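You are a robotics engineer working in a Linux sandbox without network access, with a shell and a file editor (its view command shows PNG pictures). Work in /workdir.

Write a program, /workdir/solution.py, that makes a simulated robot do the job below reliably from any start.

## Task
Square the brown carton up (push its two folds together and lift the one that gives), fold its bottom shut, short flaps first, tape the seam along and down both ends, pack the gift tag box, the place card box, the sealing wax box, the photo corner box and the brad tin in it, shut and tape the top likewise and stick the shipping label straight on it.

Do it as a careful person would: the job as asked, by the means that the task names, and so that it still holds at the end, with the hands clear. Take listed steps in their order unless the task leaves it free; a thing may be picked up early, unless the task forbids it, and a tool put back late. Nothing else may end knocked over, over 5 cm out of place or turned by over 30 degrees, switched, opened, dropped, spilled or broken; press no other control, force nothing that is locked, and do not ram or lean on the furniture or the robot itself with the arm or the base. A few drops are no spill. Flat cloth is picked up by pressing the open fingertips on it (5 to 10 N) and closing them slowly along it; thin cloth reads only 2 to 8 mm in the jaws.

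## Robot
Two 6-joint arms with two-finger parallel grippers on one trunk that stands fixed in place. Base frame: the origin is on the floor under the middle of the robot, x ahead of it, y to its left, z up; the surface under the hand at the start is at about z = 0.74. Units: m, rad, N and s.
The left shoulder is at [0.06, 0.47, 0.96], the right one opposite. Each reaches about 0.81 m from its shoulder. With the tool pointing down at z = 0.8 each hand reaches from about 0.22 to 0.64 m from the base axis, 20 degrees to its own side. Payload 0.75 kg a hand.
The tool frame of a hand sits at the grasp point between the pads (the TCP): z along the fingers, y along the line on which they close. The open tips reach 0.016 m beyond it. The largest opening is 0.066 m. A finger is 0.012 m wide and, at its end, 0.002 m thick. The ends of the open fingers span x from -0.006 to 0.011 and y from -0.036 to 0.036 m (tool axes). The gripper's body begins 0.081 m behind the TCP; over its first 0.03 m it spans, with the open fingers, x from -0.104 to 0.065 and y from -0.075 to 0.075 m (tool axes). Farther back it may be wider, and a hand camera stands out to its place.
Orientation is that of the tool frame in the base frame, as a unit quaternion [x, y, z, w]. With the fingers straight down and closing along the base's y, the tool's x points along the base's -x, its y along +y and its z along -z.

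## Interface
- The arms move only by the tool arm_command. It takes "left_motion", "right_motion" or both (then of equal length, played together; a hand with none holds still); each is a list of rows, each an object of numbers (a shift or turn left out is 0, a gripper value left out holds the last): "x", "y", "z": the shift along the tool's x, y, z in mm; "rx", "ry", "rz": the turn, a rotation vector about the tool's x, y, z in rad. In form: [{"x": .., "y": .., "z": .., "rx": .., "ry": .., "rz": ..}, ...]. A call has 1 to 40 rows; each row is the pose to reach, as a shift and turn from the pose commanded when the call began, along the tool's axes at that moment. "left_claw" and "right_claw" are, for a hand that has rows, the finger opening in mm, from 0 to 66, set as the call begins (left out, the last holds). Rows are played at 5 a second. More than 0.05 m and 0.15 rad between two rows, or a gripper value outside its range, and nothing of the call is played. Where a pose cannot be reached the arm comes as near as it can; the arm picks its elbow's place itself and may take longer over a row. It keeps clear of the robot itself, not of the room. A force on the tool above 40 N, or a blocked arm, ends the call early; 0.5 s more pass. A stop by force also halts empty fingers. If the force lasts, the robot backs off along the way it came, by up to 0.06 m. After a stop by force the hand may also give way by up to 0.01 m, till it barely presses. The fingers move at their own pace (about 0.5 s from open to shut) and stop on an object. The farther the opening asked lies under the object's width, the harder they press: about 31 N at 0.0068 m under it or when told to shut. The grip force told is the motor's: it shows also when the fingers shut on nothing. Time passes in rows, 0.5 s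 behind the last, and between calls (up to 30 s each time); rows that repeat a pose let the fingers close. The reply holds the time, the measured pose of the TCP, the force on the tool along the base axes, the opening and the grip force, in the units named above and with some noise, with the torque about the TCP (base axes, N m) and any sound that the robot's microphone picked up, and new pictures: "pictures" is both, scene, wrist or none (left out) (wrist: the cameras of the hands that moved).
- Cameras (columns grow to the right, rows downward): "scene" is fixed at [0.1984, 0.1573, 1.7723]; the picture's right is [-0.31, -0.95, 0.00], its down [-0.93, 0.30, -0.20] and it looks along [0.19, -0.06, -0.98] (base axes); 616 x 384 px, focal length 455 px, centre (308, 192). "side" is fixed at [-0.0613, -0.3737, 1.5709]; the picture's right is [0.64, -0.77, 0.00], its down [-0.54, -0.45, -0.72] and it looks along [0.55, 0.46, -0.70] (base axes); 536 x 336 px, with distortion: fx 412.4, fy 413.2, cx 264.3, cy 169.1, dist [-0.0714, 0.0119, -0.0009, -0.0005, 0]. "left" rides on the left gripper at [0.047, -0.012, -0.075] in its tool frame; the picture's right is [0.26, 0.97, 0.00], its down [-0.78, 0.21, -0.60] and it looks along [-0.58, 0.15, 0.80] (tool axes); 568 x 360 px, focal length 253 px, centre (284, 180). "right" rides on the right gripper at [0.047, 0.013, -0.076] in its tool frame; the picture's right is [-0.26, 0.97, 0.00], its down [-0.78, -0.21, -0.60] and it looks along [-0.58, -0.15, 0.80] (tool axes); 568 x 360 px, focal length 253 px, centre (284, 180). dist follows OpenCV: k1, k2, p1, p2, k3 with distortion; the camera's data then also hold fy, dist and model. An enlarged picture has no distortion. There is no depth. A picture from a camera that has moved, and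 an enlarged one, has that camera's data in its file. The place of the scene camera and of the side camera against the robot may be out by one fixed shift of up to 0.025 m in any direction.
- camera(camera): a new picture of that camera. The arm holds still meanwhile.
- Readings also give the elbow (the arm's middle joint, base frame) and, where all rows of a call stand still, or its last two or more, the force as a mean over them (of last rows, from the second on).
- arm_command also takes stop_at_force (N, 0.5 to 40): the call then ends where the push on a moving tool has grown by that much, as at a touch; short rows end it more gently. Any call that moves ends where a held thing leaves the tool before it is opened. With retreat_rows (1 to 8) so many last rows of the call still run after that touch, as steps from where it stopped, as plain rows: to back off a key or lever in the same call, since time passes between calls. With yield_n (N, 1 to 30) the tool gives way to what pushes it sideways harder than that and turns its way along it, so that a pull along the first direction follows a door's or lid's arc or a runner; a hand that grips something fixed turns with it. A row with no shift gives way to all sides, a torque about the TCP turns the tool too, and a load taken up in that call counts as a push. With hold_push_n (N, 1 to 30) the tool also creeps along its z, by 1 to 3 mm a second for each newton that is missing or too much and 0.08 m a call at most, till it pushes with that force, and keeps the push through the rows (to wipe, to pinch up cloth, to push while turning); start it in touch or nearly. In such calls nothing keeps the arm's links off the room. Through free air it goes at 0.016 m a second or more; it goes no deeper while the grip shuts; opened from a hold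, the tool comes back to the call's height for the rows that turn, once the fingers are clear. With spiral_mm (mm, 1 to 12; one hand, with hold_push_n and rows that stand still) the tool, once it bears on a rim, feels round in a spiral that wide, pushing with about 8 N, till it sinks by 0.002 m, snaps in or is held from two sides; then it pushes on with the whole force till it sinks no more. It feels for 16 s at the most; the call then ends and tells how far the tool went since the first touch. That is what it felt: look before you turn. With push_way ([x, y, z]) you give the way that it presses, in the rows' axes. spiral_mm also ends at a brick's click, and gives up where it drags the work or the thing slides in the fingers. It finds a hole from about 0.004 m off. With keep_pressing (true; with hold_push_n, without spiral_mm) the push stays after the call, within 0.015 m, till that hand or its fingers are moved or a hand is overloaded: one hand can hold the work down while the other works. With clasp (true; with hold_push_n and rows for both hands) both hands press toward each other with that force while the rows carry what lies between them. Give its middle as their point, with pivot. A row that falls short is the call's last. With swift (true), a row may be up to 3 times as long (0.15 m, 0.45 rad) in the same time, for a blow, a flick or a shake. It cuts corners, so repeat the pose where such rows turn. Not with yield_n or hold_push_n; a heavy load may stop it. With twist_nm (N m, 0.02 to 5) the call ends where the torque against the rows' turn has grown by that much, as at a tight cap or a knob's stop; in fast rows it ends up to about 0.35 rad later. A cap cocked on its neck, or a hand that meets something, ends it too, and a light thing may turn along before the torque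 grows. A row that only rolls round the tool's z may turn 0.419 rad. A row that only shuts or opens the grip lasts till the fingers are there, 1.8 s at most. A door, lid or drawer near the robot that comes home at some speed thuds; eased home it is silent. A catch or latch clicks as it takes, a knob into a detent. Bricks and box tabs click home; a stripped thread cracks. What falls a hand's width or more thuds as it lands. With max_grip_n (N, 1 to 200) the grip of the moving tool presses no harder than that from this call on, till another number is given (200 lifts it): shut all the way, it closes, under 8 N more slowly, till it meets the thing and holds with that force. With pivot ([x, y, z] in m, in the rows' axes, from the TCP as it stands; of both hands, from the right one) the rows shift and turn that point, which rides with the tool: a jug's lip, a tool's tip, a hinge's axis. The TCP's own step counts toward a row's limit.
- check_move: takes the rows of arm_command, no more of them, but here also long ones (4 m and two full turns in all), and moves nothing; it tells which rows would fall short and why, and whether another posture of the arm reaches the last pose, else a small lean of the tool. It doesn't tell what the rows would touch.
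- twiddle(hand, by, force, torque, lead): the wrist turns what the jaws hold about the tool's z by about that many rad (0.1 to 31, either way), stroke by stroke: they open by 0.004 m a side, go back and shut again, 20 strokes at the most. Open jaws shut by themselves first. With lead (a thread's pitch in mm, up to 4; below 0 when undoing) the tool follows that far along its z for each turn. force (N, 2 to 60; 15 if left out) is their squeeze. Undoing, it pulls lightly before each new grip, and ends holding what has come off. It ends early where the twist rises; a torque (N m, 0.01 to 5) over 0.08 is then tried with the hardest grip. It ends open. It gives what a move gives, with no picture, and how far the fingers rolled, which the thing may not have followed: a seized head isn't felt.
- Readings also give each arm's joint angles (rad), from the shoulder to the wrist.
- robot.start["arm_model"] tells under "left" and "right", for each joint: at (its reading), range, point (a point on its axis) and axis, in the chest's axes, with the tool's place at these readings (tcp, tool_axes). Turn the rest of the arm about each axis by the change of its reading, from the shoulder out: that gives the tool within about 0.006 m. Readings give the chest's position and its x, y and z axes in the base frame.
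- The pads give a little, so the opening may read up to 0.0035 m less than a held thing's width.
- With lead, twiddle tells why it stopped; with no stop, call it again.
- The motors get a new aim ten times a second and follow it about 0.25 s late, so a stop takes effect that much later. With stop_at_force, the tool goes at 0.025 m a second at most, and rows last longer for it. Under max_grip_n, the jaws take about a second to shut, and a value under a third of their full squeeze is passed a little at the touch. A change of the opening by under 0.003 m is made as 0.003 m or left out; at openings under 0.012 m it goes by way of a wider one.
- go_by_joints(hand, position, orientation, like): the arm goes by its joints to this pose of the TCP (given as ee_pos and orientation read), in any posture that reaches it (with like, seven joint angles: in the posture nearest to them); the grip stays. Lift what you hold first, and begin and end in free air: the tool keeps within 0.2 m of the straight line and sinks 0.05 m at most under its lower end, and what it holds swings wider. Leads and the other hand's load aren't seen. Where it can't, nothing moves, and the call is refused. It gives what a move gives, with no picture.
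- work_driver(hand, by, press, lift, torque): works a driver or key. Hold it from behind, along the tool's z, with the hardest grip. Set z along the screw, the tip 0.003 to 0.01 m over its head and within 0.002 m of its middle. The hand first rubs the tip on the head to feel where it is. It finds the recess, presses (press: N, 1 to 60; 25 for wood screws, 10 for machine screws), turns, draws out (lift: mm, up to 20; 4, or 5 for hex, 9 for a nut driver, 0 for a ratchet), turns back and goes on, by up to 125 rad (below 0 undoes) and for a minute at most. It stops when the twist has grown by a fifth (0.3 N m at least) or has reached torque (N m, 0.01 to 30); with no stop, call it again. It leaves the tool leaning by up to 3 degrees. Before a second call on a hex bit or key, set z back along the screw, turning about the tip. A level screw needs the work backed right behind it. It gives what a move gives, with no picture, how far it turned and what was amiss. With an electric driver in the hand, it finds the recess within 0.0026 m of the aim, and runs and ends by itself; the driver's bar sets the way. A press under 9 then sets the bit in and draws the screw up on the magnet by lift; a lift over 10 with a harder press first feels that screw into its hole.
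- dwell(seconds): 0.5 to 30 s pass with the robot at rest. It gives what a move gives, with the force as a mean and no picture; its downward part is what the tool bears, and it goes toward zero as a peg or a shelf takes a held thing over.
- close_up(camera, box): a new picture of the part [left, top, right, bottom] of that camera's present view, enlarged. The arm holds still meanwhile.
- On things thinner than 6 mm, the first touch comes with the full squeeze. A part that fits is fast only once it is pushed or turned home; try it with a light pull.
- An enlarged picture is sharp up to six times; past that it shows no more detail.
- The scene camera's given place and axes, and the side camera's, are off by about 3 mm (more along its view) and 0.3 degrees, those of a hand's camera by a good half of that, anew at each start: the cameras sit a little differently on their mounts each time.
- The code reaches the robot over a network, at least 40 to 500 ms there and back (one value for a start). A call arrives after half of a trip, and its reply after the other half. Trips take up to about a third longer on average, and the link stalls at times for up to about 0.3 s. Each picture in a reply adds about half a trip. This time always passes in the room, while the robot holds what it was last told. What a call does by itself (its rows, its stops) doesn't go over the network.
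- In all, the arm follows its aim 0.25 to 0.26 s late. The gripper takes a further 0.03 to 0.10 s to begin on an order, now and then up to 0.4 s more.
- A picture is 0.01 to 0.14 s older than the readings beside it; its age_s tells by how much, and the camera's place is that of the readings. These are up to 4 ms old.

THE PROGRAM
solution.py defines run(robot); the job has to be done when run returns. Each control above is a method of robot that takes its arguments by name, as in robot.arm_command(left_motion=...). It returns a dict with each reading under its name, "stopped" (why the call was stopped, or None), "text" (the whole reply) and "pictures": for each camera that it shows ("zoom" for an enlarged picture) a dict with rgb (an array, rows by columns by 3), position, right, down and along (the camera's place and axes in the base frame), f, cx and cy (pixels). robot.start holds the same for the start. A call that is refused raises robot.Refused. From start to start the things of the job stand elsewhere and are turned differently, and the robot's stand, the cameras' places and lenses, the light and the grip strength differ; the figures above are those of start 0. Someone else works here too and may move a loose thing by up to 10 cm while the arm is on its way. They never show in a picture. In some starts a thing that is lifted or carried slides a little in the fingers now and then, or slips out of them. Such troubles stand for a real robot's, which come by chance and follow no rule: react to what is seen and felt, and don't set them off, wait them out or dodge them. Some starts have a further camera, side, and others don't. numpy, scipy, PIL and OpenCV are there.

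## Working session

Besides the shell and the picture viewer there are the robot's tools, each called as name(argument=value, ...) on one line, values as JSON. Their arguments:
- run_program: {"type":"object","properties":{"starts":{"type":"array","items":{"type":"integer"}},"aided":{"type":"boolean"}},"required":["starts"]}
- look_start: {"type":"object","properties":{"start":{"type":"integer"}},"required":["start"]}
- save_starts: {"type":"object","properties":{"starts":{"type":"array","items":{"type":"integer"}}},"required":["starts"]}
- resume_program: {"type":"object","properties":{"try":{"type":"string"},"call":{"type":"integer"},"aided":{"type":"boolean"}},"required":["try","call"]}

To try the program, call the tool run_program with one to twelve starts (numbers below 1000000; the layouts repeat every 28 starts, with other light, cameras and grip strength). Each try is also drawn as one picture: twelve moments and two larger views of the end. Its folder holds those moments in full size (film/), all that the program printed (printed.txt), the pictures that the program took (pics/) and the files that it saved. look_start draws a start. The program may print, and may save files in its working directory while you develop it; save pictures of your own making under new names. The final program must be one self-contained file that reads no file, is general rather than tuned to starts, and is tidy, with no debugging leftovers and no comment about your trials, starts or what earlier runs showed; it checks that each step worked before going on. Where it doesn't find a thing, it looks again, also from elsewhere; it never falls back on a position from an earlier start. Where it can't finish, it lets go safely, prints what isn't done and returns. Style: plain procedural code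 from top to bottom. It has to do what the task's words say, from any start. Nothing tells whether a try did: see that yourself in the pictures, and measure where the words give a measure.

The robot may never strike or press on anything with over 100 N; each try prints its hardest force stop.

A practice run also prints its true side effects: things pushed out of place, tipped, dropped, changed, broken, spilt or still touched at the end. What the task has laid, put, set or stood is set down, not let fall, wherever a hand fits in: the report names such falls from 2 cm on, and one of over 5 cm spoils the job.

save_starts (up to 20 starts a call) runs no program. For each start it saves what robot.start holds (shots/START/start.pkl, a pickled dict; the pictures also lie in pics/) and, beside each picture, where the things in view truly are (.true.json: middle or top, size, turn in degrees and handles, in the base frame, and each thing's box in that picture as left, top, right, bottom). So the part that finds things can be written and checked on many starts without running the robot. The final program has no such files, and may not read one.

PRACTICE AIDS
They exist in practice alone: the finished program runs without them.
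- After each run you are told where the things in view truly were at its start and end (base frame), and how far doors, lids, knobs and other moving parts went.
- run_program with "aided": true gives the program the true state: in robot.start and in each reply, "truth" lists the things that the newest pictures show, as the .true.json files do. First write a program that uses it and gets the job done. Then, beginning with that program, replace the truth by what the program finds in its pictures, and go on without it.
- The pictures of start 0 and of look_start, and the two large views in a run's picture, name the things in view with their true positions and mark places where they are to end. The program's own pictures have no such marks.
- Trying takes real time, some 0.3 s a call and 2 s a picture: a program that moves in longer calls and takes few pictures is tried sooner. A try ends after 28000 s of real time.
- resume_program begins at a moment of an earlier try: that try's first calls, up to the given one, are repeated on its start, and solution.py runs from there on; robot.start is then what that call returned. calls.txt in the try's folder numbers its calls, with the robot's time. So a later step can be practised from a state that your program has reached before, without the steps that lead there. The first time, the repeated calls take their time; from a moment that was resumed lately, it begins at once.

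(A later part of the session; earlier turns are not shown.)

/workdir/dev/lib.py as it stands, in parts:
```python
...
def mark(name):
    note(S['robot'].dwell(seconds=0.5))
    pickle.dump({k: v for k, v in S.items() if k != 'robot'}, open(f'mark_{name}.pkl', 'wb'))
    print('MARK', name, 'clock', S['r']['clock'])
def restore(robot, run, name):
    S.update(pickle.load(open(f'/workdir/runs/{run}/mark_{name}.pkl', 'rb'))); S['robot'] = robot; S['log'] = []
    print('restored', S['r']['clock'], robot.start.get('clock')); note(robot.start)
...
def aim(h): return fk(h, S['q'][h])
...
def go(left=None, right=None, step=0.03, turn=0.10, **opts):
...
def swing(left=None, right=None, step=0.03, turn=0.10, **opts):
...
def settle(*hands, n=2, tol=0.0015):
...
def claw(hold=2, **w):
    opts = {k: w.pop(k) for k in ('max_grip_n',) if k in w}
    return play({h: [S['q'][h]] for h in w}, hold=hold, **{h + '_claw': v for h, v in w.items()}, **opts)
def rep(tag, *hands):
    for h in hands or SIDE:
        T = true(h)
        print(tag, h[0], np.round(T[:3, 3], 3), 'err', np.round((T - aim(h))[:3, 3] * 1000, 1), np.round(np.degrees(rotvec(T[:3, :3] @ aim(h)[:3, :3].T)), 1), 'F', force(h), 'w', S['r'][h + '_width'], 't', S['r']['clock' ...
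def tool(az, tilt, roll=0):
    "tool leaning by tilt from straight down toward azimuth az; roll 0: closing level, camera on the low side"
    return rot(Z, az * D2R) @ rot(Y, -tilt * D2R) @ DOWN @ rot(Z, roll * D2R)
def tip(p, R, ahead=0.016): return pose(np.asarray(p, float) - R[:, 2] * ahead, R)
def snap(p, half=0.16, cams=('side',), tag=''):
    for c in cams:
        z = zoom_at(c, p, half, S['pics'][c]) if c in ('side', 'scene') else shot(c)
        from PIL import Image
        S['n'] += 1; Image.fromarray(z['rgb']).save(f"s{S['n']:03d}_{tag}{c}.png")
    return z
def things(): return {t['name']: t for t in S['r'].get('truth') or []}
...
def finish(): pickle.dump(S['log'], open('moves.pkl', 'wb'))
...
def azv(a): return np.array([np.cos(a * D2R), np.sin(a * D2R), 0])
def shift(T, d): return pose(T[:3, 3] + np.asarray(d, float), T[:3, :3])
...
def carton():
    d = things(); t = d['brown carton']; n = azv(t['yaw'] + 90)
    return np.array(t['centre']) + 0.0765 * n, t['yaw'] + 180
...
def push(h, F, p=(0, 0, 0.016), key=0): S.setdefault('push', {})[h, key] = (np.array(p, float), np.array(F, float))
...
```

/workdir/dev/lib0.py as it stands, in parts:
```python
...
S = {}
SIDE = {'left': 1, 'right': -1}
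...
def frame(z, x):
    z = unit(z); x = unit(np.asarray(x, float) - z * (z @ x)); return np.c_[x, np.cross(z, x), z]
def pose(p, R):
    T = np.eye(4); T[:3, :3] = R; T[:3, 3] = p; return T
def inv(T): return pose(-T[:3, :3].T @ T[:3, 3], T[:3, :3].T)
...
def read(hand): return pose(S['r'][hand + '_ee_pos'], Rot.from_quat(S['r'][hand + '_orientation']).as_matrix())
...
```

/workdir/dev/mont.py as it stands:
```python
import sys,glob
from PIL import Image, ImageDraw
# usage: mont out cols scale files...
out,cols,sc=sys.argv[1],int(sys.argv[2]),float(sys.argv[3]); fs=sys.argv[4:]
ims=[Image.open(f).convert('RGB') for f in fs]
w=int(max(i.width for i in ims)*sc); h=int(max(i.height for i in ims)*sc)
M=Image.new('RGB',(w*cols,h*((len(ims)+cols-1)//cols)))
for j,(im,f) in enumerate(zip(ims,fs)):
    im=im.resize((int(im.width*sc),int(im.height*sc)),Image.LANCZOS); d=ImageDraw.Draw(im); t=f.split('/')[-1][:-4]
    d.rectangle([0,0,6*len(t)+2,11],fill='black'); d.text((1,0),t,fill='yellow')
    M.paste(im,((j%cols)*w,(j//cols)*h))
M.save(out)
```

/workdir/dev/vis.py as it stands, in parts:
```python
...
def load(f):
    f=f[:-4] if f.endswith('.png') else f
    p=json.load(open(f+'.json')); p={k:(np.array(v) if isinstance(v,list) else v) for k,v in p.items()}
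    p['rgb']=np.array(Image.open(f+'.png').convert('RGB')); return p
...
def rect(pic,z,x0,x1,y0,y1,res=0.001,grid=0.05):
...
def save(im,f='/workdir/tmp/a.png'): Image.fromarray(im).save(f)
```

resume_program(try="080_start5", call=178, aided=true)

```text
start 5: the program crashed; ended at 390 s after 11 calls; force stops 0; side effects: ship label is still touched; picture: runs/085_start5/film.png
truly, at the start (base frame, m): brown carton middle [0.43, 0.09, 0.742], turned -90.0 degrees; gift tag box middle [0.52, 0.39, 0.759], turned -93.0 degrees; brown carton inside top [0.388, 0.09, 0.818], turned -90.0 degrees; place card box middle [0.52, 0.3, 0.76], turned -87.0 degrees; sealing wax box middle [0.385, 0.39, 0.757], turned -87.0 degrees; photo corner box middle [0.41, 0.3, 0.758], turned -93.0 degrees; brad tin middle [0.33, 0.3, 0.756], turned -90.0 degrees; shipping label middle [0.414, -0.425, 0.815], turned -90.0 degrees; brown carton back bottom flap middle [0.344, -0.06, 0.751], turned to 0.0 degrees (shut 90.0, open 0.0); brown carton back wall middle [0.43, -0.06, 0.751], turned to 178.0 degrees (shut 90.0, open 0.0); order tray middle [0.435, 0.345, 0.745], turned -90.0 degrees; brown carton front bottom flap middle [0.344, 0.09, 0.742], turned to 0.0 degrees (shut 90.0, open 0.0); brown carton back top flap middle [0.517, -0.06, 0.751], turned to 0.0 degrees (shut 90.0, open 0.0); brown carton left bottom flap middle [0.348, 0.125, 0.748], turned to 0.0 degrees (shut 90.0, open 0.0); brown carton left wall middle [0.43, 0.125, 0.748], turned to 2.0 degrees (shut 90.0, open 0.0); blue tape gun middle [0.446, -0.265, 0.769], turned 0.0 degrees
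truly, at the end (base frame, m): brown carton middle [0.344, -0.082, 0.864], turned -41.0 degrees; gift tag box middle [0.52, 0.39, 0.759], turned -93.0 degrees; brown carton inside top [0.395, -0.024, 0.906], turned -41.0 degrees; place card box middle [0.52, 0.3, 0.76], turned -87.0 degrees; sealing wax box middle [0.385, 0.39, 0.757], turned -87.0 degrees; photo corner box middle [0.41, 0.3, 0.758], turned -93.0 degrees; brad tin middle [0.33, 0.3, 0.756], turned -90.0 degrees; shipping label middle [0.38, -0.036, 0.982], turned -126.0 degrees; brown carton front bottom flap middle [0.369, -0.053, 0.912], turned to 90.3 degrees (shut 90.0, open 0.0); brown carton left bottom flap middle [0.34, 0.021, 0.905], turned to 95.5 degrees (shut 90.0, open 0.0); brown carton back bottom flap middle [0.425, 0.001, 0.912], turned to 90.4 degrees (shut 90.0, open 0.0); brown carton left wall middle [0.313, 0.048, 0.864], turned to 87.5 degrees (shut 90.0, open 0.0); brown carton right bottom flap middle [0.454, -0.074, 0.906], turned to 94.0 degrees (shut 90.0, open 0.0); brown carton back wall middle [0.45, 0.03, 0.864], turned to 92.5 degrees (shut 90.0, open 0.0); brown carton right wall middle [0.481, -0.1, 0.864], turned to 87.5 degrees (shut 90.0, open 0.0); brown carton front top flap middle [0.344, -0.081, 0.778], turned to 0.7 degrees (shut 90.0, open 0.0)
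truly, parts that move: brown carton back bottom flap turns from 90 (shut) to 0 (open) degrees: 0 at the start, 0 to 90.4 on the way, 90.4 at the end; brown carton back wall turns from 90 (shut) to 0 (open) degrees: 178 at the start, 92.5 to 178 on the way, 92.5 at the end; brown carton front bottom flap turns from 90 (shut) to 0 (open) degrees: 0 at the start, 0 to 90.3 on the way, 90.3 at the end; brown carton back top flap turns from 90 (shut) to 0 (open) degrees: 0 at the start, 0 to 0.9 on the way, 0.9 at the end; brown carton left bottom flap turns from 90 (shut) to 0 (open) degrees: 0 at the start, 0 to 95.5 on the way, 95.5 at the end; brown carton left wall turns from 90 (shut) to 0 (open) degrees: 2 at the start, 2 to 87.5 on the way, 87.5 at the end; brown carton right bottom flap turns from 90 (shut) to 0 (open) degrees: 94 at the start, 94 to 94 on the way, 94 at the end; brown carton right wall turns from 90 (shut) to 0 (open) degrees: 87.5 at the start, 87.5 to 87.5 on the way, 87.5 at the end
restored 354.4 354.4
[ 0.3942 -0.0243  0.9135] 139.0
over {'centre': [0.38, -0.036, 0.982], 'yaw': -127.0, 'tilt': 39, 'foot_top_z': [0.945, 1.018]} (array([ 0.3942, -0.0243,  0.864 ]), 139.0)
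Traceback (most recent call last):
  File "solution.py", line 15, in run
    go(right=G(c1, d1, 65, -25, 0.1)); look('roll', c1 + 0.05 * Z)
    ~~^^^^^^^^^^^^^^^^^^^^^^^^^^^^^^^
  File "/workdir/dev/lib.py", line 77, in go
    return play({h: v[1:] for h, v in qs.items()}, **opts)
  File "/workdir/dev/lib.py", line 214, in play
    r = _play(qs, hold, **opts)
  File "/workdir/dev/lib.py", line 255, in _play
    if m < -0.02: raise ValueError(f'LIMIT {h} {m} {min(v, key=margin)}')
                  ^^^^^^^^^^^^^^^^^^^^^^^^^^^^^^^^^^^^^^^^^^^^^^^^^^^^^^^
ValueError: LIMIT right -0.21823183437991212 [ 1.3193  0.1917  1.8587 -1.41    0.803  -3.3176]
```

```bash
cd /workdir && r=$(ls -d runs/* | tail -1) && python3 dev/mont.py tmp/m.png 3 0.8 $r/s*.png; tail -3 $r/calls.txt | cut -c1-150
```

```text
187 389.0 s arm_command
188 389.2 s close_up
189 389.8 s close_up
```

View /workdir/tmp/m.png

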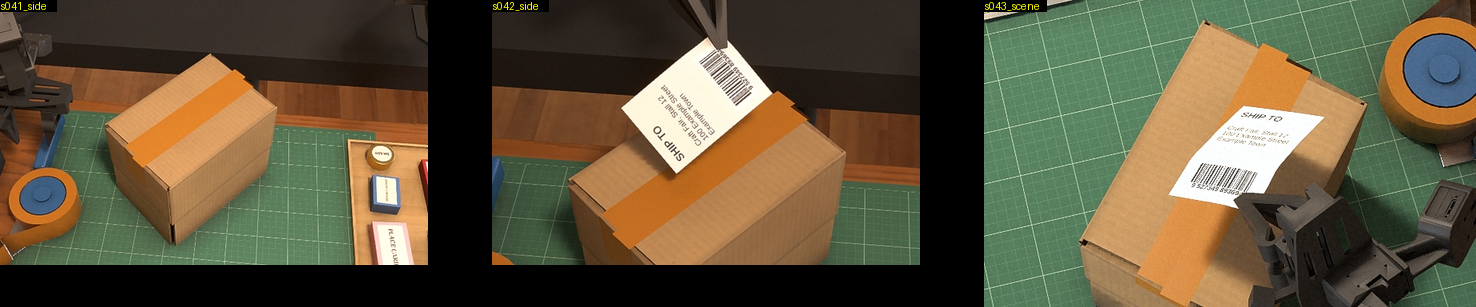

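```bash
cd /workdir && cat > solution.py <<'E'
import sys; sys.path.insert(0, '/workdir/dev')
from steps import *
def run(robot):
    restore(robot, '080_start5', 'back')
    cc, th = np.array([0.3942, -0.0243, 0.9135]), 139
    c = np.array([0.414, -0.425, 0.815]); d = 0
    def G(c, d, tilt=70, roll=0, up=0, back=0): return tip(c - 0.048 * azv(d) + 0.022 * azv(d - 90) + up * Z - back * azv(d + 65), tool(d + 65, tilt, -90 + roll))
    def look(tag, c, half=0.10):
        snap(c, half, cams=('side',)); t = things().get('shipping label'); print(tag, t and {k: v for k, v in t.items() if k not in ('name', 'box', 'size')}, carton()[0][:2], carton()[1])
    swing(right=G(c, d, up=0.1, back=0.05), right_claw=20); print(S['q']['right'])
    go(right=G(c, d, back=0.04), step=0.02); go(right=G(c, d), step=0.008); settle('right')
    claw(right=0, hold=3); go(right=[G(c, d, up=0.02), G(c + 0.02 * azv(d), d, up=0.06), G(c + 0.02 * azv(d), d, up=0.2)], step=0.01)
    d1 = th - 180; c1 = cc + 0.015 * azv(d1 - 90)
    swing(right=G(c1, d1, 65, 0, 0.1)); look('over', c1 + 0.05 * Z); print(S['q']['right'])
    go(right=G(c1, d1, 65, -25, 0.08)); look('roll', c1 + 0.05 * Z)
    mark('over')
    go(right=G(c1, d1, 65, -20, 0.045), step=0.008); look('45', c1)
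    go(right=G(c1, d1, 65, -10, 0.025), step=0.005); look('25', c1)
    go(right=G(c1, d1, 65, 0, 0.008), step=0.005); look('8', c1)
    mark('laid')
    H = lambda z: tip(c1 + 0.025 * azv(d1) + 0.015 * azv(d1 + 90) + z * Z, tool(-75, 40, 0))
    swing(left=shift(H(0.06), [0, 0.04, 0]), left_claw=0); go(left=H(0.02)); push('left', [0, 0, -1]); go(left=H(0.003), step=0.01); push('left', [0, 0, -8]); go(left=H(0.003), hold=2); look('pressed', c1)
    claw(right=12); look('open', c1)
    go(right=G(c1, d1, 65, 0, 0.012, 0.05), step=0.005); look('out', c1)
    mark('out')
    finish()
E
```

```text
(no output)
```

resume_program(try="080_start5", call=178, aided=true)

```text
start 5: the program ran to its end; ended at 424 s after 31 calls; force stops 0; side effects: ship label is still touched; picture: runs/086_start5/film.png
truly, at the start (base frame, m): brown carton middle [0.43, 0.09, 0.742], turned -90.0 degrees; gift tag box middle [0.52, 0.39, 0.759], turned -93.0 degrees; brown carton inside top [0.388, 0.09, 0.818], turned -90.0 degrees; place card box middle [0.52, 0.3, 0.76], turned -87.0 degrees; sealing wax box middle [0.385, 0.39, 0.757], turned -87.0 degrees; photo corner box middle [0.41, 0.3, 0.758], turned -93.0 degrees; brad tin middle [0.33, 0.3, 0.756], turned -90.0 degrees; shipping label middle [0.414, -0.425, 0.815], turned -90.0 degrees; brown carton back bottom flap middle [0.344, -0.06, 0.751], turned to 0.0 degrees (shut 90.0, open 0.0); brown carton back wall middle [0.43, -0.06, 0.751], turned to 178.0 degrees (shut 90.0, open 0.0); order tray middle [0.435, 0.345, 0.745], turned -90.0 degrees; brown carton front bottom flap middle [0.344, 0.09, 0.742], turned to 0.0 degrees (shut 90.0, open 0.0); brown carton back top flap middle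 [0.517, -0.06, 0.751], turned to 0.0 degrees (shut 90.0, open 0.0); brown carton left bottom flap middle [0.348, 0.125, 0.748], turned to 0.0 degrees (shut 90.0, open 0.0); brown carton left wall middle [0.43, 0.125, 0.748], turned to 2.0 degrees (shut 90.0, open 0.0); blue tape gun middle [0.446, -0.265, 0.769], turned 0.0 degrees
truly, at the end (base frame, m): brown carton middle [0.343, -0.082, 0.864], turned -42.0 degrees; gift tag box middle [0.52, 0.39, 0.759], turned -93.0 degrees; brown carton inside top [0.394, -0.025, 0.906], turned -42.0 degrees; place card box middle [0.52, 0.3, 0.76], turned -87.0 degrees; sealing wax box middle [0.385, 0.39, 0.757], turned -87.0 degrees; photo corner box middle [0.41, 0.3, 0.758], turned -93.0 degrees; brad tin middle [0.33, 0.3, 0.756], turned -90.0 degrees; shipping label middle [0.385, -0.027, 0.915], turned -132.0 degrees; brown carton back bottom flap middle [0.425, 0.0, 0.912], turned to 90.5 degrees (shut 90.0, open 0.0); brown carton front bottom flap middle [0.368, -0.053, 0.912], turned to 90.4 degrees (shut 90.0, open 0.0); brown carton right bottom flap middle [0.453, -0.075, 0.906], turned to 94.0 degrees (shut 90.0, open 0.0); brown carton left bottom flap middle [0.34, 0.021, 0.905], turned to 95.4 degrees (shut 90.0, open 0.0); brown carton back wall middle [0.45, 0.028, 0.864], turned to 92.5 degrees (shut 90.0, open 0.0); brown carton right wall middle [0.48, -0.101, 0.864], turned to 87.5 degrees (shut 90.0, open 0.0); brown carton left wall middle [0.313, 0.048, 0.864], turned to 87.5 degrees (shut 90.0, open 0.0); brown carton front top flap middle [0.344, -0.081, 0.778], turned to 1.4 degrees (shut 90.0, open 0.0)
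truly, parts that move: brown carton back bottom flap turns from 90 (shut) to 0 (open) degrees: 0 at the start, 0 to 90.5 on the way, 90.5 at the end; brown carton back wall turns from 90 (shut) to 0 (open) degrees: 178 at the start, 92.5 to 178 on the way, 92.5 at the end; brown carton front bottom flap turns from 90 (shut) to 0 (open) degrees: 0 at the start, 0 to 90.4 on the way, 90.4 at the end; brown carton back top flap turns from 90 (shut) to 0 (open) degrees: 0 at the start, 0 to 0 on the way, 0 at the end; brown carton left bottom flap turns from 90 (shut) to 0 (open) degrees: 0 at the start, 0 to 95.5 on the way, 95.4 at the end; brown carton left wall turns from 90 (shut) to 0 (open) degrees: 2 at the start, 2 to 87.5 on the way, 87.5 at the end; brown carton right wall turns from 90 (shut) to 0 (open) degrees: 87.5 at the start, 87.5 to 87.5 on the way, 87.5 at the end; brown carton right top flap turns from 90 (shut) to 0 (open) degrees: -0 at the start, -0 to -0 on the way, -0 at the end
restored 354.4 354.4
[-0.8025  0.217   2.3467  1.0802  1.4679  2.1092]
over {'centre': [0.377, -0.03, 0.98], 'yaw': -127.0, 'tilt': 39, 'foot_top_z': [0.944, 1.017]} [ 0.3942 -0.0243] 139.0
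[ 1.3192  0.1916  1.8588 -1.4101  0.8029  0.2604]
roll {'centre': [0.382, -0.03, 0.976], 'yaw': -129.0, 'tilt': 40, 'foot_top_z': [0.949, 1.003]} [ 0.3942 -0.0243] 139.0
MARK over clock 400.4
45 {'centre': [0.382, -0.029, 0.94], 'yaw': -129.0, 'tilt': 38, 'foot_top_z': [0.913, 0.966]} [ 0.3942 -0.0243] 139.0
25 {'centre': [0.386, -0.025, 0.928], 'yaw': -128.0, 'tilt': 18, 'foot_top_z': [0.914, 0.943]} [ 0.3942 -0.0243] 139.0
8 {'centre': [0.387, -0.026, 0.922], 'yaw': -132.0, 'tilt': 0, 'foot_top_z': [0.913, 0.93]} [ 0.3952 -0.0241] 138.0
MARK laid clock 408.3
pressed {'centre': [0.387, -0.026, 0.921], 'yaw': -132.0, 'tilt': 0, 'foot_top_z': [0.913, 0.93]} [ 0.3952 -0.0241] 138.0
open {'centre': [0.385, -0.027, 0.918], 'yaw': -132.0, 'tilt': 0, 'foot_top_z': [0.913, 0.922]} [ 0.3942 -0.0251] 138.0
out {'centre': [0.385, -0.027, 0.916], 'yaw': -132.0, 'tilt': 0, 'foot_top_z': [0.913, 0.918]} [ 0.3942 -0.0251] 138.0
MARK out clock 423.8
```

```bash
cd /workdir && r=$(ls -d runs/* | tail -1) && python3 dev/mont.py tmp/m.png 3 0.9 $r/s*.png; tail -1 $r/calls.txt | cut -c1-150
```

```text
209 423.8 s dwell
```

View /workdir/tmp/m.png

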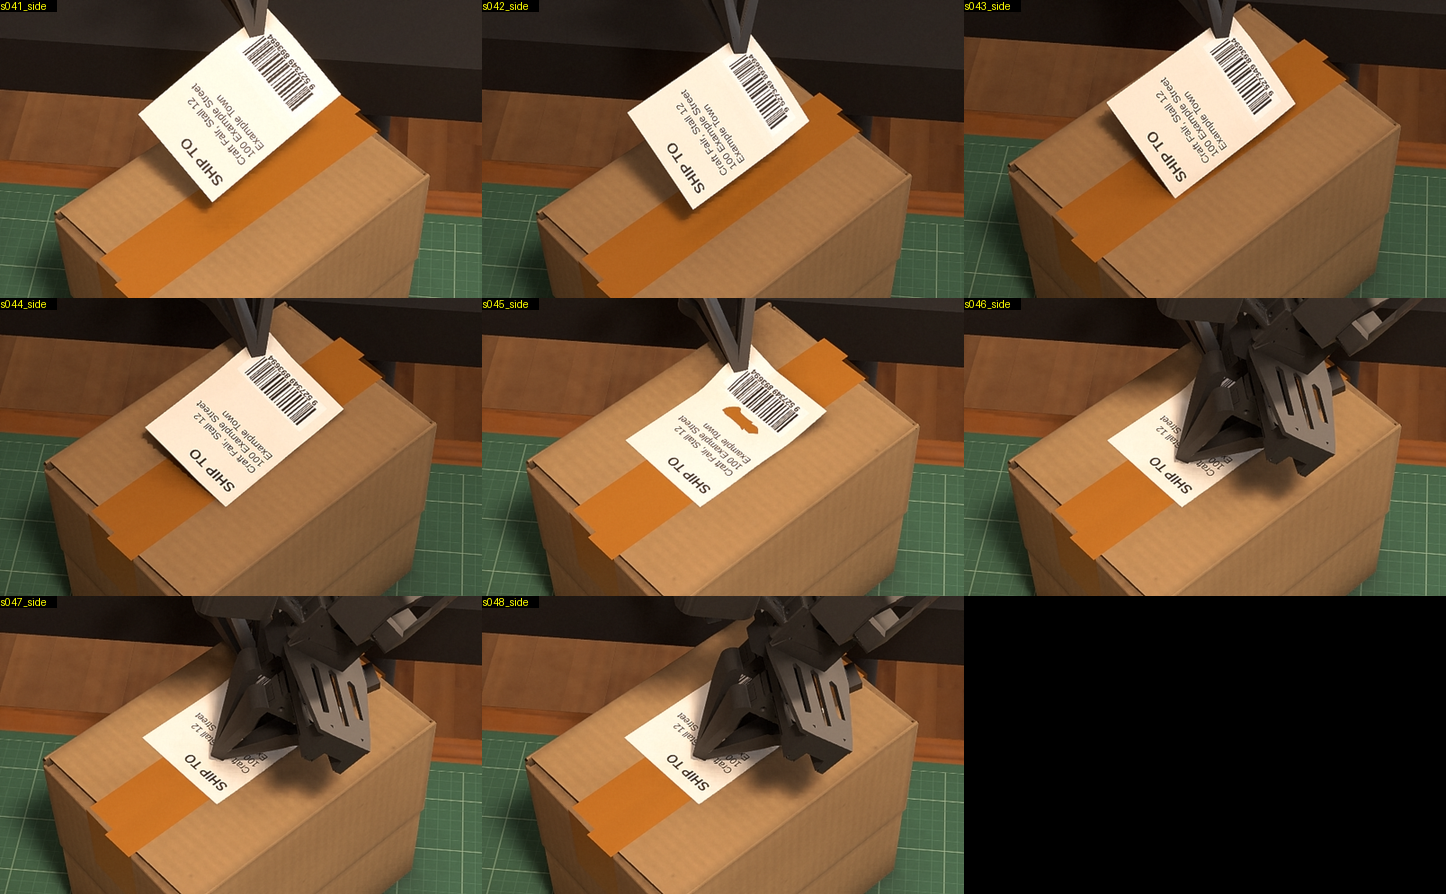

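```bash
cd /workdir && cat > solution.py <<'E'
import sys; sys.path.insert(0, '/workdir/dev')
from steps import *
def run(robot):
    restore(robot, '086_start5', 'out')
    cc, th = np.array([0.3942, -0.025, 0.9135]), 138; c1 = np.array([0.385, -0.027, 0.9135]); a = azv(th); n = azv(th - 90)
    def look(tag, c, half=0.10):
        snap(c, half, cams=('side',)); t = things().get('shipping label'); print(tag, t and {k: v for k, v in t.items() if k not in ('name', 'box', 'size')}, carton()[0][:2], carton()[1])
    push('left', [0, 0, 0]); go(left=shift(aim('left'), 0.04 * Z), right=shift(aim('right'), 0.05 * Z)); go(left=shift(aim('left'), [-0.05, 0.12, 0])); look('free', c1)
    H = lambda z: tip(cc + 0.085 * a + 0.045 * n + z * Z, tool(-70, 45, 0))
    go(left=H(0.03)); push('left', [0, 0, -1]); go(left=H(0.003), step=0.01); push('left', [0, 0, -10]); go(left=H(0.003), hold=2)
    W = lambda l, w, z: tip(c1 + l * a + w * n + z * Z, tool(75, 35, 90))
    swing(right=W(0, 0.03, 0.04), right_claw=0); print(S['q']['right']); go(right=W(0, 0.03, 0.003), step=0.01); push('right', [0, 0, -5])
    way = [W(0, 0.03, 0.002)]
    for i, w in enumerate((0.03, 0.015, 0, -0.015, -0.03)): way += [W(-0.05 * (-1) ** i, w, 0.002), W(0.05 * (-1) ** i, w, 0.002)]
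    go(right=way[:5], step=0.015); look('half', c1); rep('', 'right'); go(right=way[5:], step=0.015); rep('', 'right')
    push('right', [0, 0, 0]); push('left', [0, 0, 0]); go(left=shift(aim('left'), 0.05 * Z), right=shift(aim('right'), 0.05 * Z)); go(left=shift(aim('left'), [0, 0.1, 0.05]), right=shift(aim('right'), [0, -0.15, 0.05])); look('done', c1)
    snap(c1, 0.08, cams=('scene',))
    finish()
E
```

```text
(no output)
```

resume_program(try="086_start5", call=209, aided=true)

```text
start 5: the program ran to its end; ended at 455 s after 15 calls; force stops 0; side effects: none; picture: runs/087_start5/film.png
truly, at the start (base frame, m): brown carton middle [0.43, 0.09, 0.742], turned -90.0 degrees; gift tag box middle [0.52, 0.39, 0.759], turned -93.0 degrees; brown carton inside top [0.388, 0.09, 0.818], turned -90.0 degrees; place card box middle [0.52, 0.3, 0.76], turned -87.0 degrees; sealing wax box middle [0.385, 0.39, 0.757], turned -87.0 degrees; photo corner box middle [0.41, 0.3, 0.758], turned -93.0 degrees; brad tin middle [0.33, 0.3, 0.756], turned -90.0 degrees; shipping label middle [0.414, -0.425, 0.815], turned -90.0 degrees; brown carton back bottom flap middle [0.344, -0.06, 0.751], turned to 0.0 degrees (shut 90.0, open 0.0); brown carton back wall middle [0.43, -0.06, 0.751], turned to 178.0 degrees (shut 90.0, open 0.0); order tray middle [0.435, 0.345, 0.745], turned -90.0 degrees; brown carton front bottom flap middle [0.344, 0.09, 0.742], turned to 0.0 degrees (shut 90.0, open 0.0); brown carton back top flap middle [0.517, -0.06, 0.751], turned to 0.0 degrees (shut 90.0, open 0.0); brown carton left bottom flap middle [0.348, 0.125, 0.748], turned to 0.0 degrees (shut 90.0, open 0.0); brown carton left wall middle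 [0.43, 0.125, 0.748], turned to 2.0 degrees (shut 90.0, open 0.0); blue tape gun middle [0.446, -0.265, 0.769], turned 0.0 degrees
truly, at the end (base frame, m): brown carton middle [0.32, -0.075, 0.864], turned -49.0 degrees; gift tag box middle [0.52, 0.39, 0.759], turned -93.0 degrees; brown carton inside top [0.378, -0.025, 0.906], turned -49.0 degrees; place card box middle [0.52, 0.3, 0.76], turned -87.0 degrees; sealing wax box middle [0.385, 0.39, 0.757], turned -87.0 degrees; photo corner box middle [0.41, 0.3, 0.758], turned -93.0 degrees; brad tin middle [0.33, 0.3, 0.756], turned -90.0 degrees; shipping label middle [0.369, -0.025, 0.914], turned -140.0 degrees; brown carton front bottom flap middle [0.349, -0.05, 0.912], turned to 90.4 degrees (shut 90.0, open 0.0); brown carton right bottom flap middle [0.429, -0.082, 0.905], turned to 94.5 degrees (shut 90.0, open 0.0); brown carton left bottom flap middle [0.331, 0.028, 0.905], turned to 95.3 degrees (shut 90.0, open 0.0); brown carton left wall middle [0.307, 0.058, 0.864], turned to 87.4 degrees (shut 90.0, open 0.0); brown carton right wall middle [0.453, -0.112, 0.864], turned to 87.4 degrees (shut 90.0, open 0.0); brown carton back bottom flap middle [0.412, -0.004, 0.912], turned to 90.4 degrees (shut 90.0, open 0.0); brown carton back wall middle [0.44, 0.021, 0.864], turned to 92.6 degrees (shut 90.0, open 0.0); brown carton front top flap middle [0.32, -0.075, 0.778], turned to -0.6 degrees (shut 90.0, open 0.0)
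truly, parts that move: brown carton back bottom flap turns from 90 (shut) to 0 (open) degrees: 0 at the start, 0 to 90.5 on the way, 90.4 at the end; brown carton back wall turns from 90 (shut) to 0 (open) degrees: 178 at the start, 92.5 to 178 on the way, 92.6 at the end; brown carton front bottom flap turns from 90 (shut) to 0 (open) degrees: 0 at the start, 0 to 90.4 on the way, 90.4 at the end; brown carton back top flap turns from 90 (shut) to 0 (open) degrees: 0 at the start, 0 to 1.1 on the way, 1 at the end; brown carton left bottom flap turns from 90 (shut) to 0 (open) degrees: 0 at the start, 0 to 95.5 on the way, 95.3 at the end; brown carton left wall turns from 90 (shut) to 0 (open) degrees: 2 at the start, 2 to 87.5 on the way, 87.4 at the end; brown carton right wall turns from 90 (shut) to 0 (open) degrees: 87.5 at the start, 87.4 to 87.5 on the way, 87.4 at the end; brown carton right top flap turns from 90 (shut) to 0 (open) degrees: -0 at the start, -0 to -0 on the way, -0 at the end
restored 423.8 423.8
free {'centre': [0.385, -0.025, 0.914], 'yaw': -132.0, 'tilt': 0, 'foot_top_z': [0.913, 0.915]} [ 0.3942 -0.0231] 138.0
[0.835  0.4213 1.4163 0.3799 0.7838 0.8973]
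half {'centre': [0.379, -0.026, 0.914], 'yaw': -135.0, 'tilt': 0, 'foot_top_z': [0.913, 0.914]} [ 0.3891 -0.0249] 135.0
 r [ 0.415 -0.047  0.928] err [-14.4  11.5  -0.8] [0.2 1.1 1.4] F [-13.   -3.   10.8] w 0.0 t 444.5
 r [ 0.337 -0.033  0.927] err [11.1 -8.8 -1.5] [-0.4 -0.2 -1.2] F [  0.6 -17.4  12.6] w 0.0 t 450.7
done {'centre': [0.369, -0.025, 0.914], 'yaw': -140.0, 'tilt': 0, 'foot_top_z': [0.913, 0.914]} [ 0.3777 -0.0248] 131.0
```

```bash
cd /workdir && r=$(ls -d runs/* | tail -1) && python3 dev/mont.py tmp/m.png 2 1 $r/s*.png; tail -1 $r/calls.txt | cut -c1-150
```

```text
224 454.9 s close_up
```

View /workdir/tmp/m.png

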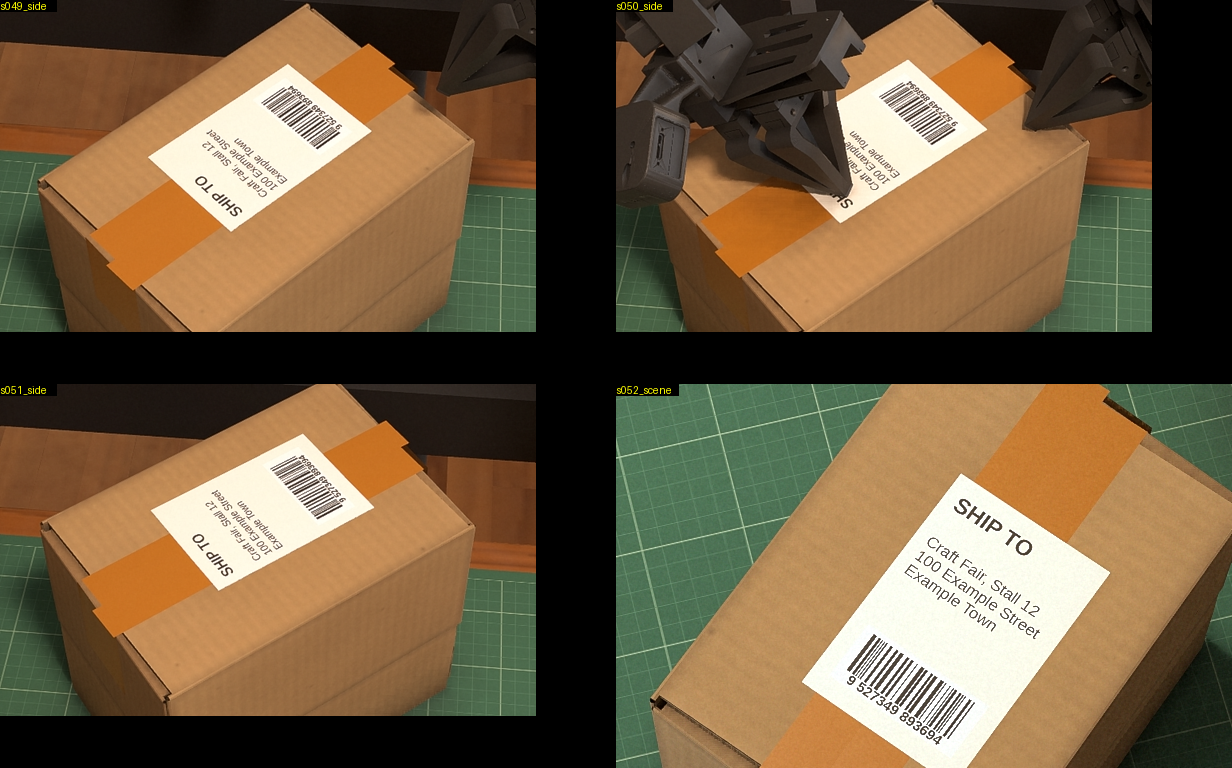

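```bash
cd /workdir && cat > tmp/c1.py <<'E'
import pickle, numpy as np, sys
sys.path.insert(0,'/workdir/dev')
from lib0 import *
from collections import Counter
C=Counter()
for i in range(40):
    s=pickle.load(open(f'shots/{i}/start.pkl','rb'))
    o=[]
    for c,p in s['pictures'].items():
        C[c,tuple(sorted(k for k in p if k not in('rgb','position','right','down','along','f','cx','cy')))]+=1
        o.append('%s %s f%.0f%s'%(c[:2],p['rgb'].shape[1::-1],p['f'],' D%.3f'%p['dist'][0] if p.get('dist') is not None else ''))
    S['r']=s
    M=[inv(read(h))@pose(s['pictures'][h]['position'],frame(s['pictures'][h]['along'],s['pictures'][h]['right'])) for h in SIDE]
    if i<14: print(i,o,np.round(M[1][:3,3]*1000),np.round(M[1][:3,2],2), np.round(s['left_ee_pos'],2), np.round(s['right_ee_pos'],2))
print(C)
print({k:(v if k not in('pictures','text','arm_model') else '') for k,v in s.items()})
print({k:v for k,v in s['pictures']['left'].items() if k!='rgb'})
E
python3 tmp/c1.py; cat dev/vis.py tmp/tab.py
```

```text
0 ['sc (616, 384) f455', 'ri (568, 360) f253', 'le (568, 360) f253', 'si (536, 336) f412 D-0.071'] [ 47.  13. -76.] [-0.58 -0.15  0.8 ] [0.42 0.41 1.02] [ 0.29 -0.03  1.04]
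1 ['sc (616, 384) f399', 'ri (568, 360) f253', 'le (568, 360) f253', 'si (536, 336) f284 D-0.071'] [ 47.  13. -76.] [-0.58 -0.15  0.8 ] [0.32 0.27 1.07] [ 0.28 -0.08  1.06]
2 ['sc (616, 384) f528', 'ri (568, 360) f253', 'le (568, 360) f253', 'si (536, 336) f321 D-0.071'] [ 47.  12. -76.] [-0.58 -0.15  0.8 ] [0.29 0.41 1.07] [0.29 0.03 0.95]
3 ['sc (616, 384) f528', 'ri (568, 360) f253', 'le (568, 360) f253', 'si (536, 336) f362 D-0.071'] [ 47.  12. -76.] [-0.58 -0.15  0.8 ] [0.34 0.41 1.  ] [0.29 0.02 0.99]
4 ['sc (616, 384) f399', 'ri (568, 360) f253', 'le (568, 360) f253', 'si (536, 336) f276 D-0.071'] [ 47.  13. -76.] [-0.58 -0.15  0.8 ] [0.37 0.36 1.  ] [ 0.29 -0.05  1.06]
5 ['sc (616, 384) f528', 'ri (568, 360) f253', 'le (568, 360) f253', 'si (536, 336) f396 D-0.071'] [ 47.  12. -76.] [-0.58 -0.15  0.8 ] [0.47 0.36 1.01] [ 0.35 -0.05  1.  ]
6 ['sc (616, 384) f309', 'ri (568, 360) f253', 'le (568, 360) f253', 'si (536, 336) f421 D-0.071'] [ 47.  12. -76.] [-0.58 -0.15  0.8 ] [0.37 0.2  1.04] [ 0.28 -0.06  1.06]
7 ['sc (616, 384) f468', 'ri (568, 360) f253', 'le (568, 360) f253', 'si (536, 336) f317 D-0.071'] [ 47.  13. -76.] [-0.58 -0.15  0.8 ] [0.41 0.27 1.05] [ 0.35 -0.06  1.04]
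8 ['sc (616, 384) f357', 'ri (568, 360) f253', 'le (568, 360) f253', 'si (536, 336) f373 D-0.071'] [ 47.  13. -76.] [-0.58 -0.15  0.8 ] [0.35 0.41 1.02] [0.29 0.03 0.98]
9 ['sc (616, 384) f463', 'ri (568, 360) f253', 'le (568, 360) f253', 'si (536, 336) f286 D-0.071'] [ 47.  12. -76.] [-0.58 -0.15  0.8 ] [0.42 0.34 1.04] [ 0.35 -0.05  1.01]
10 ['sc (616, 384) f489', 'ri (568, 360) f253', 'le (568, 360) f253', 'si (536, 336) f366 D-0.071'] [ 47.  13. -76.] [-0.58 -0.15  0.8 ] [0.33 0.3  1.  ] [ 0.29 -0.01  1.05]
11 ['sc (616, 384) f280', 'ri (568, 360) f253', 'le (568, 360) f253', 'si (536, 336) f421 D-0.071'] [ 47.  13. -76.] [-0.58 -0.15  0.8 ] [0.41 0.43 1.08] [ 0.29 -0.01  0.95]
12 ['sc (616, 384) f484', 'ri (568, 360) f253', 'le (568, 360) f253', 'si (536, 336) f421 D-0.071'] [ 47.  13. -76.] [-0.58 -0.15  0.8 ] [0.33 0.31 1.  ] [ 0.35 -0.06  0.98]
13 ['sc (616, 384) f508', 'ri (568, 360) f253', 'le (568, 360) f253', 'si (536, 336) f310 D-0.071'] [ 47.  13. -76.] [-0.58 -0.15  0.8 ] [0.35 0.34 1.  ] [ 0.29 -0.01  1.04]
Counter({('scene', ('age_s',)): 40, ('right', ('age_s',)): 40, ('left', ('age_s',)): 40, ('side', ('age_s', 'dist', 'fy', 'model')): 40})
{'stopped': None, 'text': '', 'clock': 0.0, 'left_ee_pos': [0.4241, 0.3459, 0.993], 'left_orientation': [-0.001, 1.0, 0.002, -0.006], 'left_wrist_force': [-0.1, 0.2, 0.8], 'left_ft_torque': [0.01, -0.03, -0.01], 'left_width': 0.066, 'left_grip_force': 0.0, 'left_joint angles': [0.328, 0.113, 0.0, 1.653, 0.0, 1.388, 0.328], 'left_elbow': [0.1479, 0.44, 1.251], 'right_ee_pos': [0.2884, -0.0323, 1.0786], 'right_orientation': [-0.001, 1.0, -0.006, -0.004], 'right_wrist_force': [0.0, -1.5, -0.8], 'right_ft_torque': [0.04, -0.03, 0.0], 'right_width': 0.066, 'right_grip_force': 0.1, 'right_joint angles': [1.089, 0.576, 0.0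, 0.658, 0.002, 1.922, 1.087], 'right_elbow': [0.159, -0.281, 1.179], 'chest position': [0.0002, -0.0001, 0.9601], 'chest axes': [[1.0, 0.0004, 0.0], [-0.0004, 1.0, 0.0], [0.0, 0.0, 1.0]], 'pictures': '', 'arm_model': ''}
{'position': array([0.3774, 0.3332, 1.0702]), 'right': array([-0.2571,  0.9663,  0.0057]), 'down': array([0.783 , 0.2048, 0.5873]), 'along': array([ 0.5664,  0.1555, -0.8094]), 'f': 252.8, 'cx': 284.0, 'cy': 180.0, 'age_s': 0.04}
import sys; sys.path.insert(0,'/workdir/dev')
from lib0 import *
from PIL import Image
def load(f):
    f=f[:-4] if f.endswith('.png') else f
    p=json.load(open(f+'.json')); p={k:(np.array(v) if isinstance(v,list) else v) for k,v in p.items()}
    p['rgb']=np.array(Image.open(f+'.png').convert('RGB')); return p
def ray(pic,u):
    u=np.asarray(u,float)
    return pic['along']+(u[...,:1]-pic['cx'])/pic['f']*pic['right']+(u[...,1:]-pic['cy'])/pic['f']*pic['down']
def onplane(pic,u,z):
    d=ray(pic,u); return pic['position']+d*((z-pic['position'][2])/d[...,2:])
def rect(pic,z,x0,x1,y0,y1,res=0.001,grid=0.05):
    xs=np.arange(x1,x0,-res); ys=np.arange(y1,y0,-res)
    P=np.stack(np.broadcast_arrays(xs[:,None],ys[None,:],z),-1)
    u=project(pic,P).astype(np.float32)
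    im=cv2.remap(pic['rgb'],u[...,0],u[...,1],cv2.INTER_CUBIC)
    if grid:
        for x in np.arange(np.ceil(x0/grid)*grid,x1,grid):
            r=int(round((x1-x)/res)); im[r:r+1,::4]=(255,255,0); cv2.putText(im,f'{x:.2f}',(0,r),0,0.35,(255,255,0))
        for y in np.arange(np.ceil(y0/grid)*grid,y1,grid):
            c=int(round((y1-y)/res)); im[::4,c:c+1]=(255,255,0); cv2.putText(im,f'{y:.2f}',(c,10),0,0.35,(255,255,0))
    return im
def save(im,f='/workdir/tmp/a.png'): Image.fromarray(im).save(f)
import json,pickle,glob,numpy as np
def things(i):
    d={}
    for f in glob.glob(f'shots/{i}/pics/*.true.json'):
        for t in json.load(open(f))['things']: d[t['name']]=t
    return d
if __name__=='__main__':
  for i in range(40):
    d=things(i); s=pickle.load(open(f'shots/{i}/start.pkl','rb'))
    def g(n):
        t=d.get(n)
        if not t: return '-'
        return f"{t.get('centre',t.get('top'))} {t.get('yaw')}"
    print(i, 'in',g('brown carton inside'),d.get('brown carton inside',{}).get('size'),'gun',g('blue tape gun'),'lab',g('shipping label'),'tray',g('order tray'), list(s['pictures']), s['chest position'], np.round(s['pictures']['scene']['position'],2), s['pictures']['scene']['f'])
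  names=set()
  for i in range(40): names|=set(things(i))
  print(names)
```

```bash
cd /workdir && cat > tmp/c2.py <<'E'
import sys; sys.path.insert(0,'/workdir/dev')
from vis import *
ims=[]
for i in (5,17,19,8):
    s=pickle.load(open(f'shots/{i}/start.pkl','rb'))
    ims.append(rect(s['pictures']['scene'],0.74,0.1,0.95,-0.75,0.75,0.002,0.1))
save(np.vstack([np.hstack(ims[:2]),np.hstack(ims[2:])]))
E
python3 tmp/c2.py
```

```text
(no output)
```

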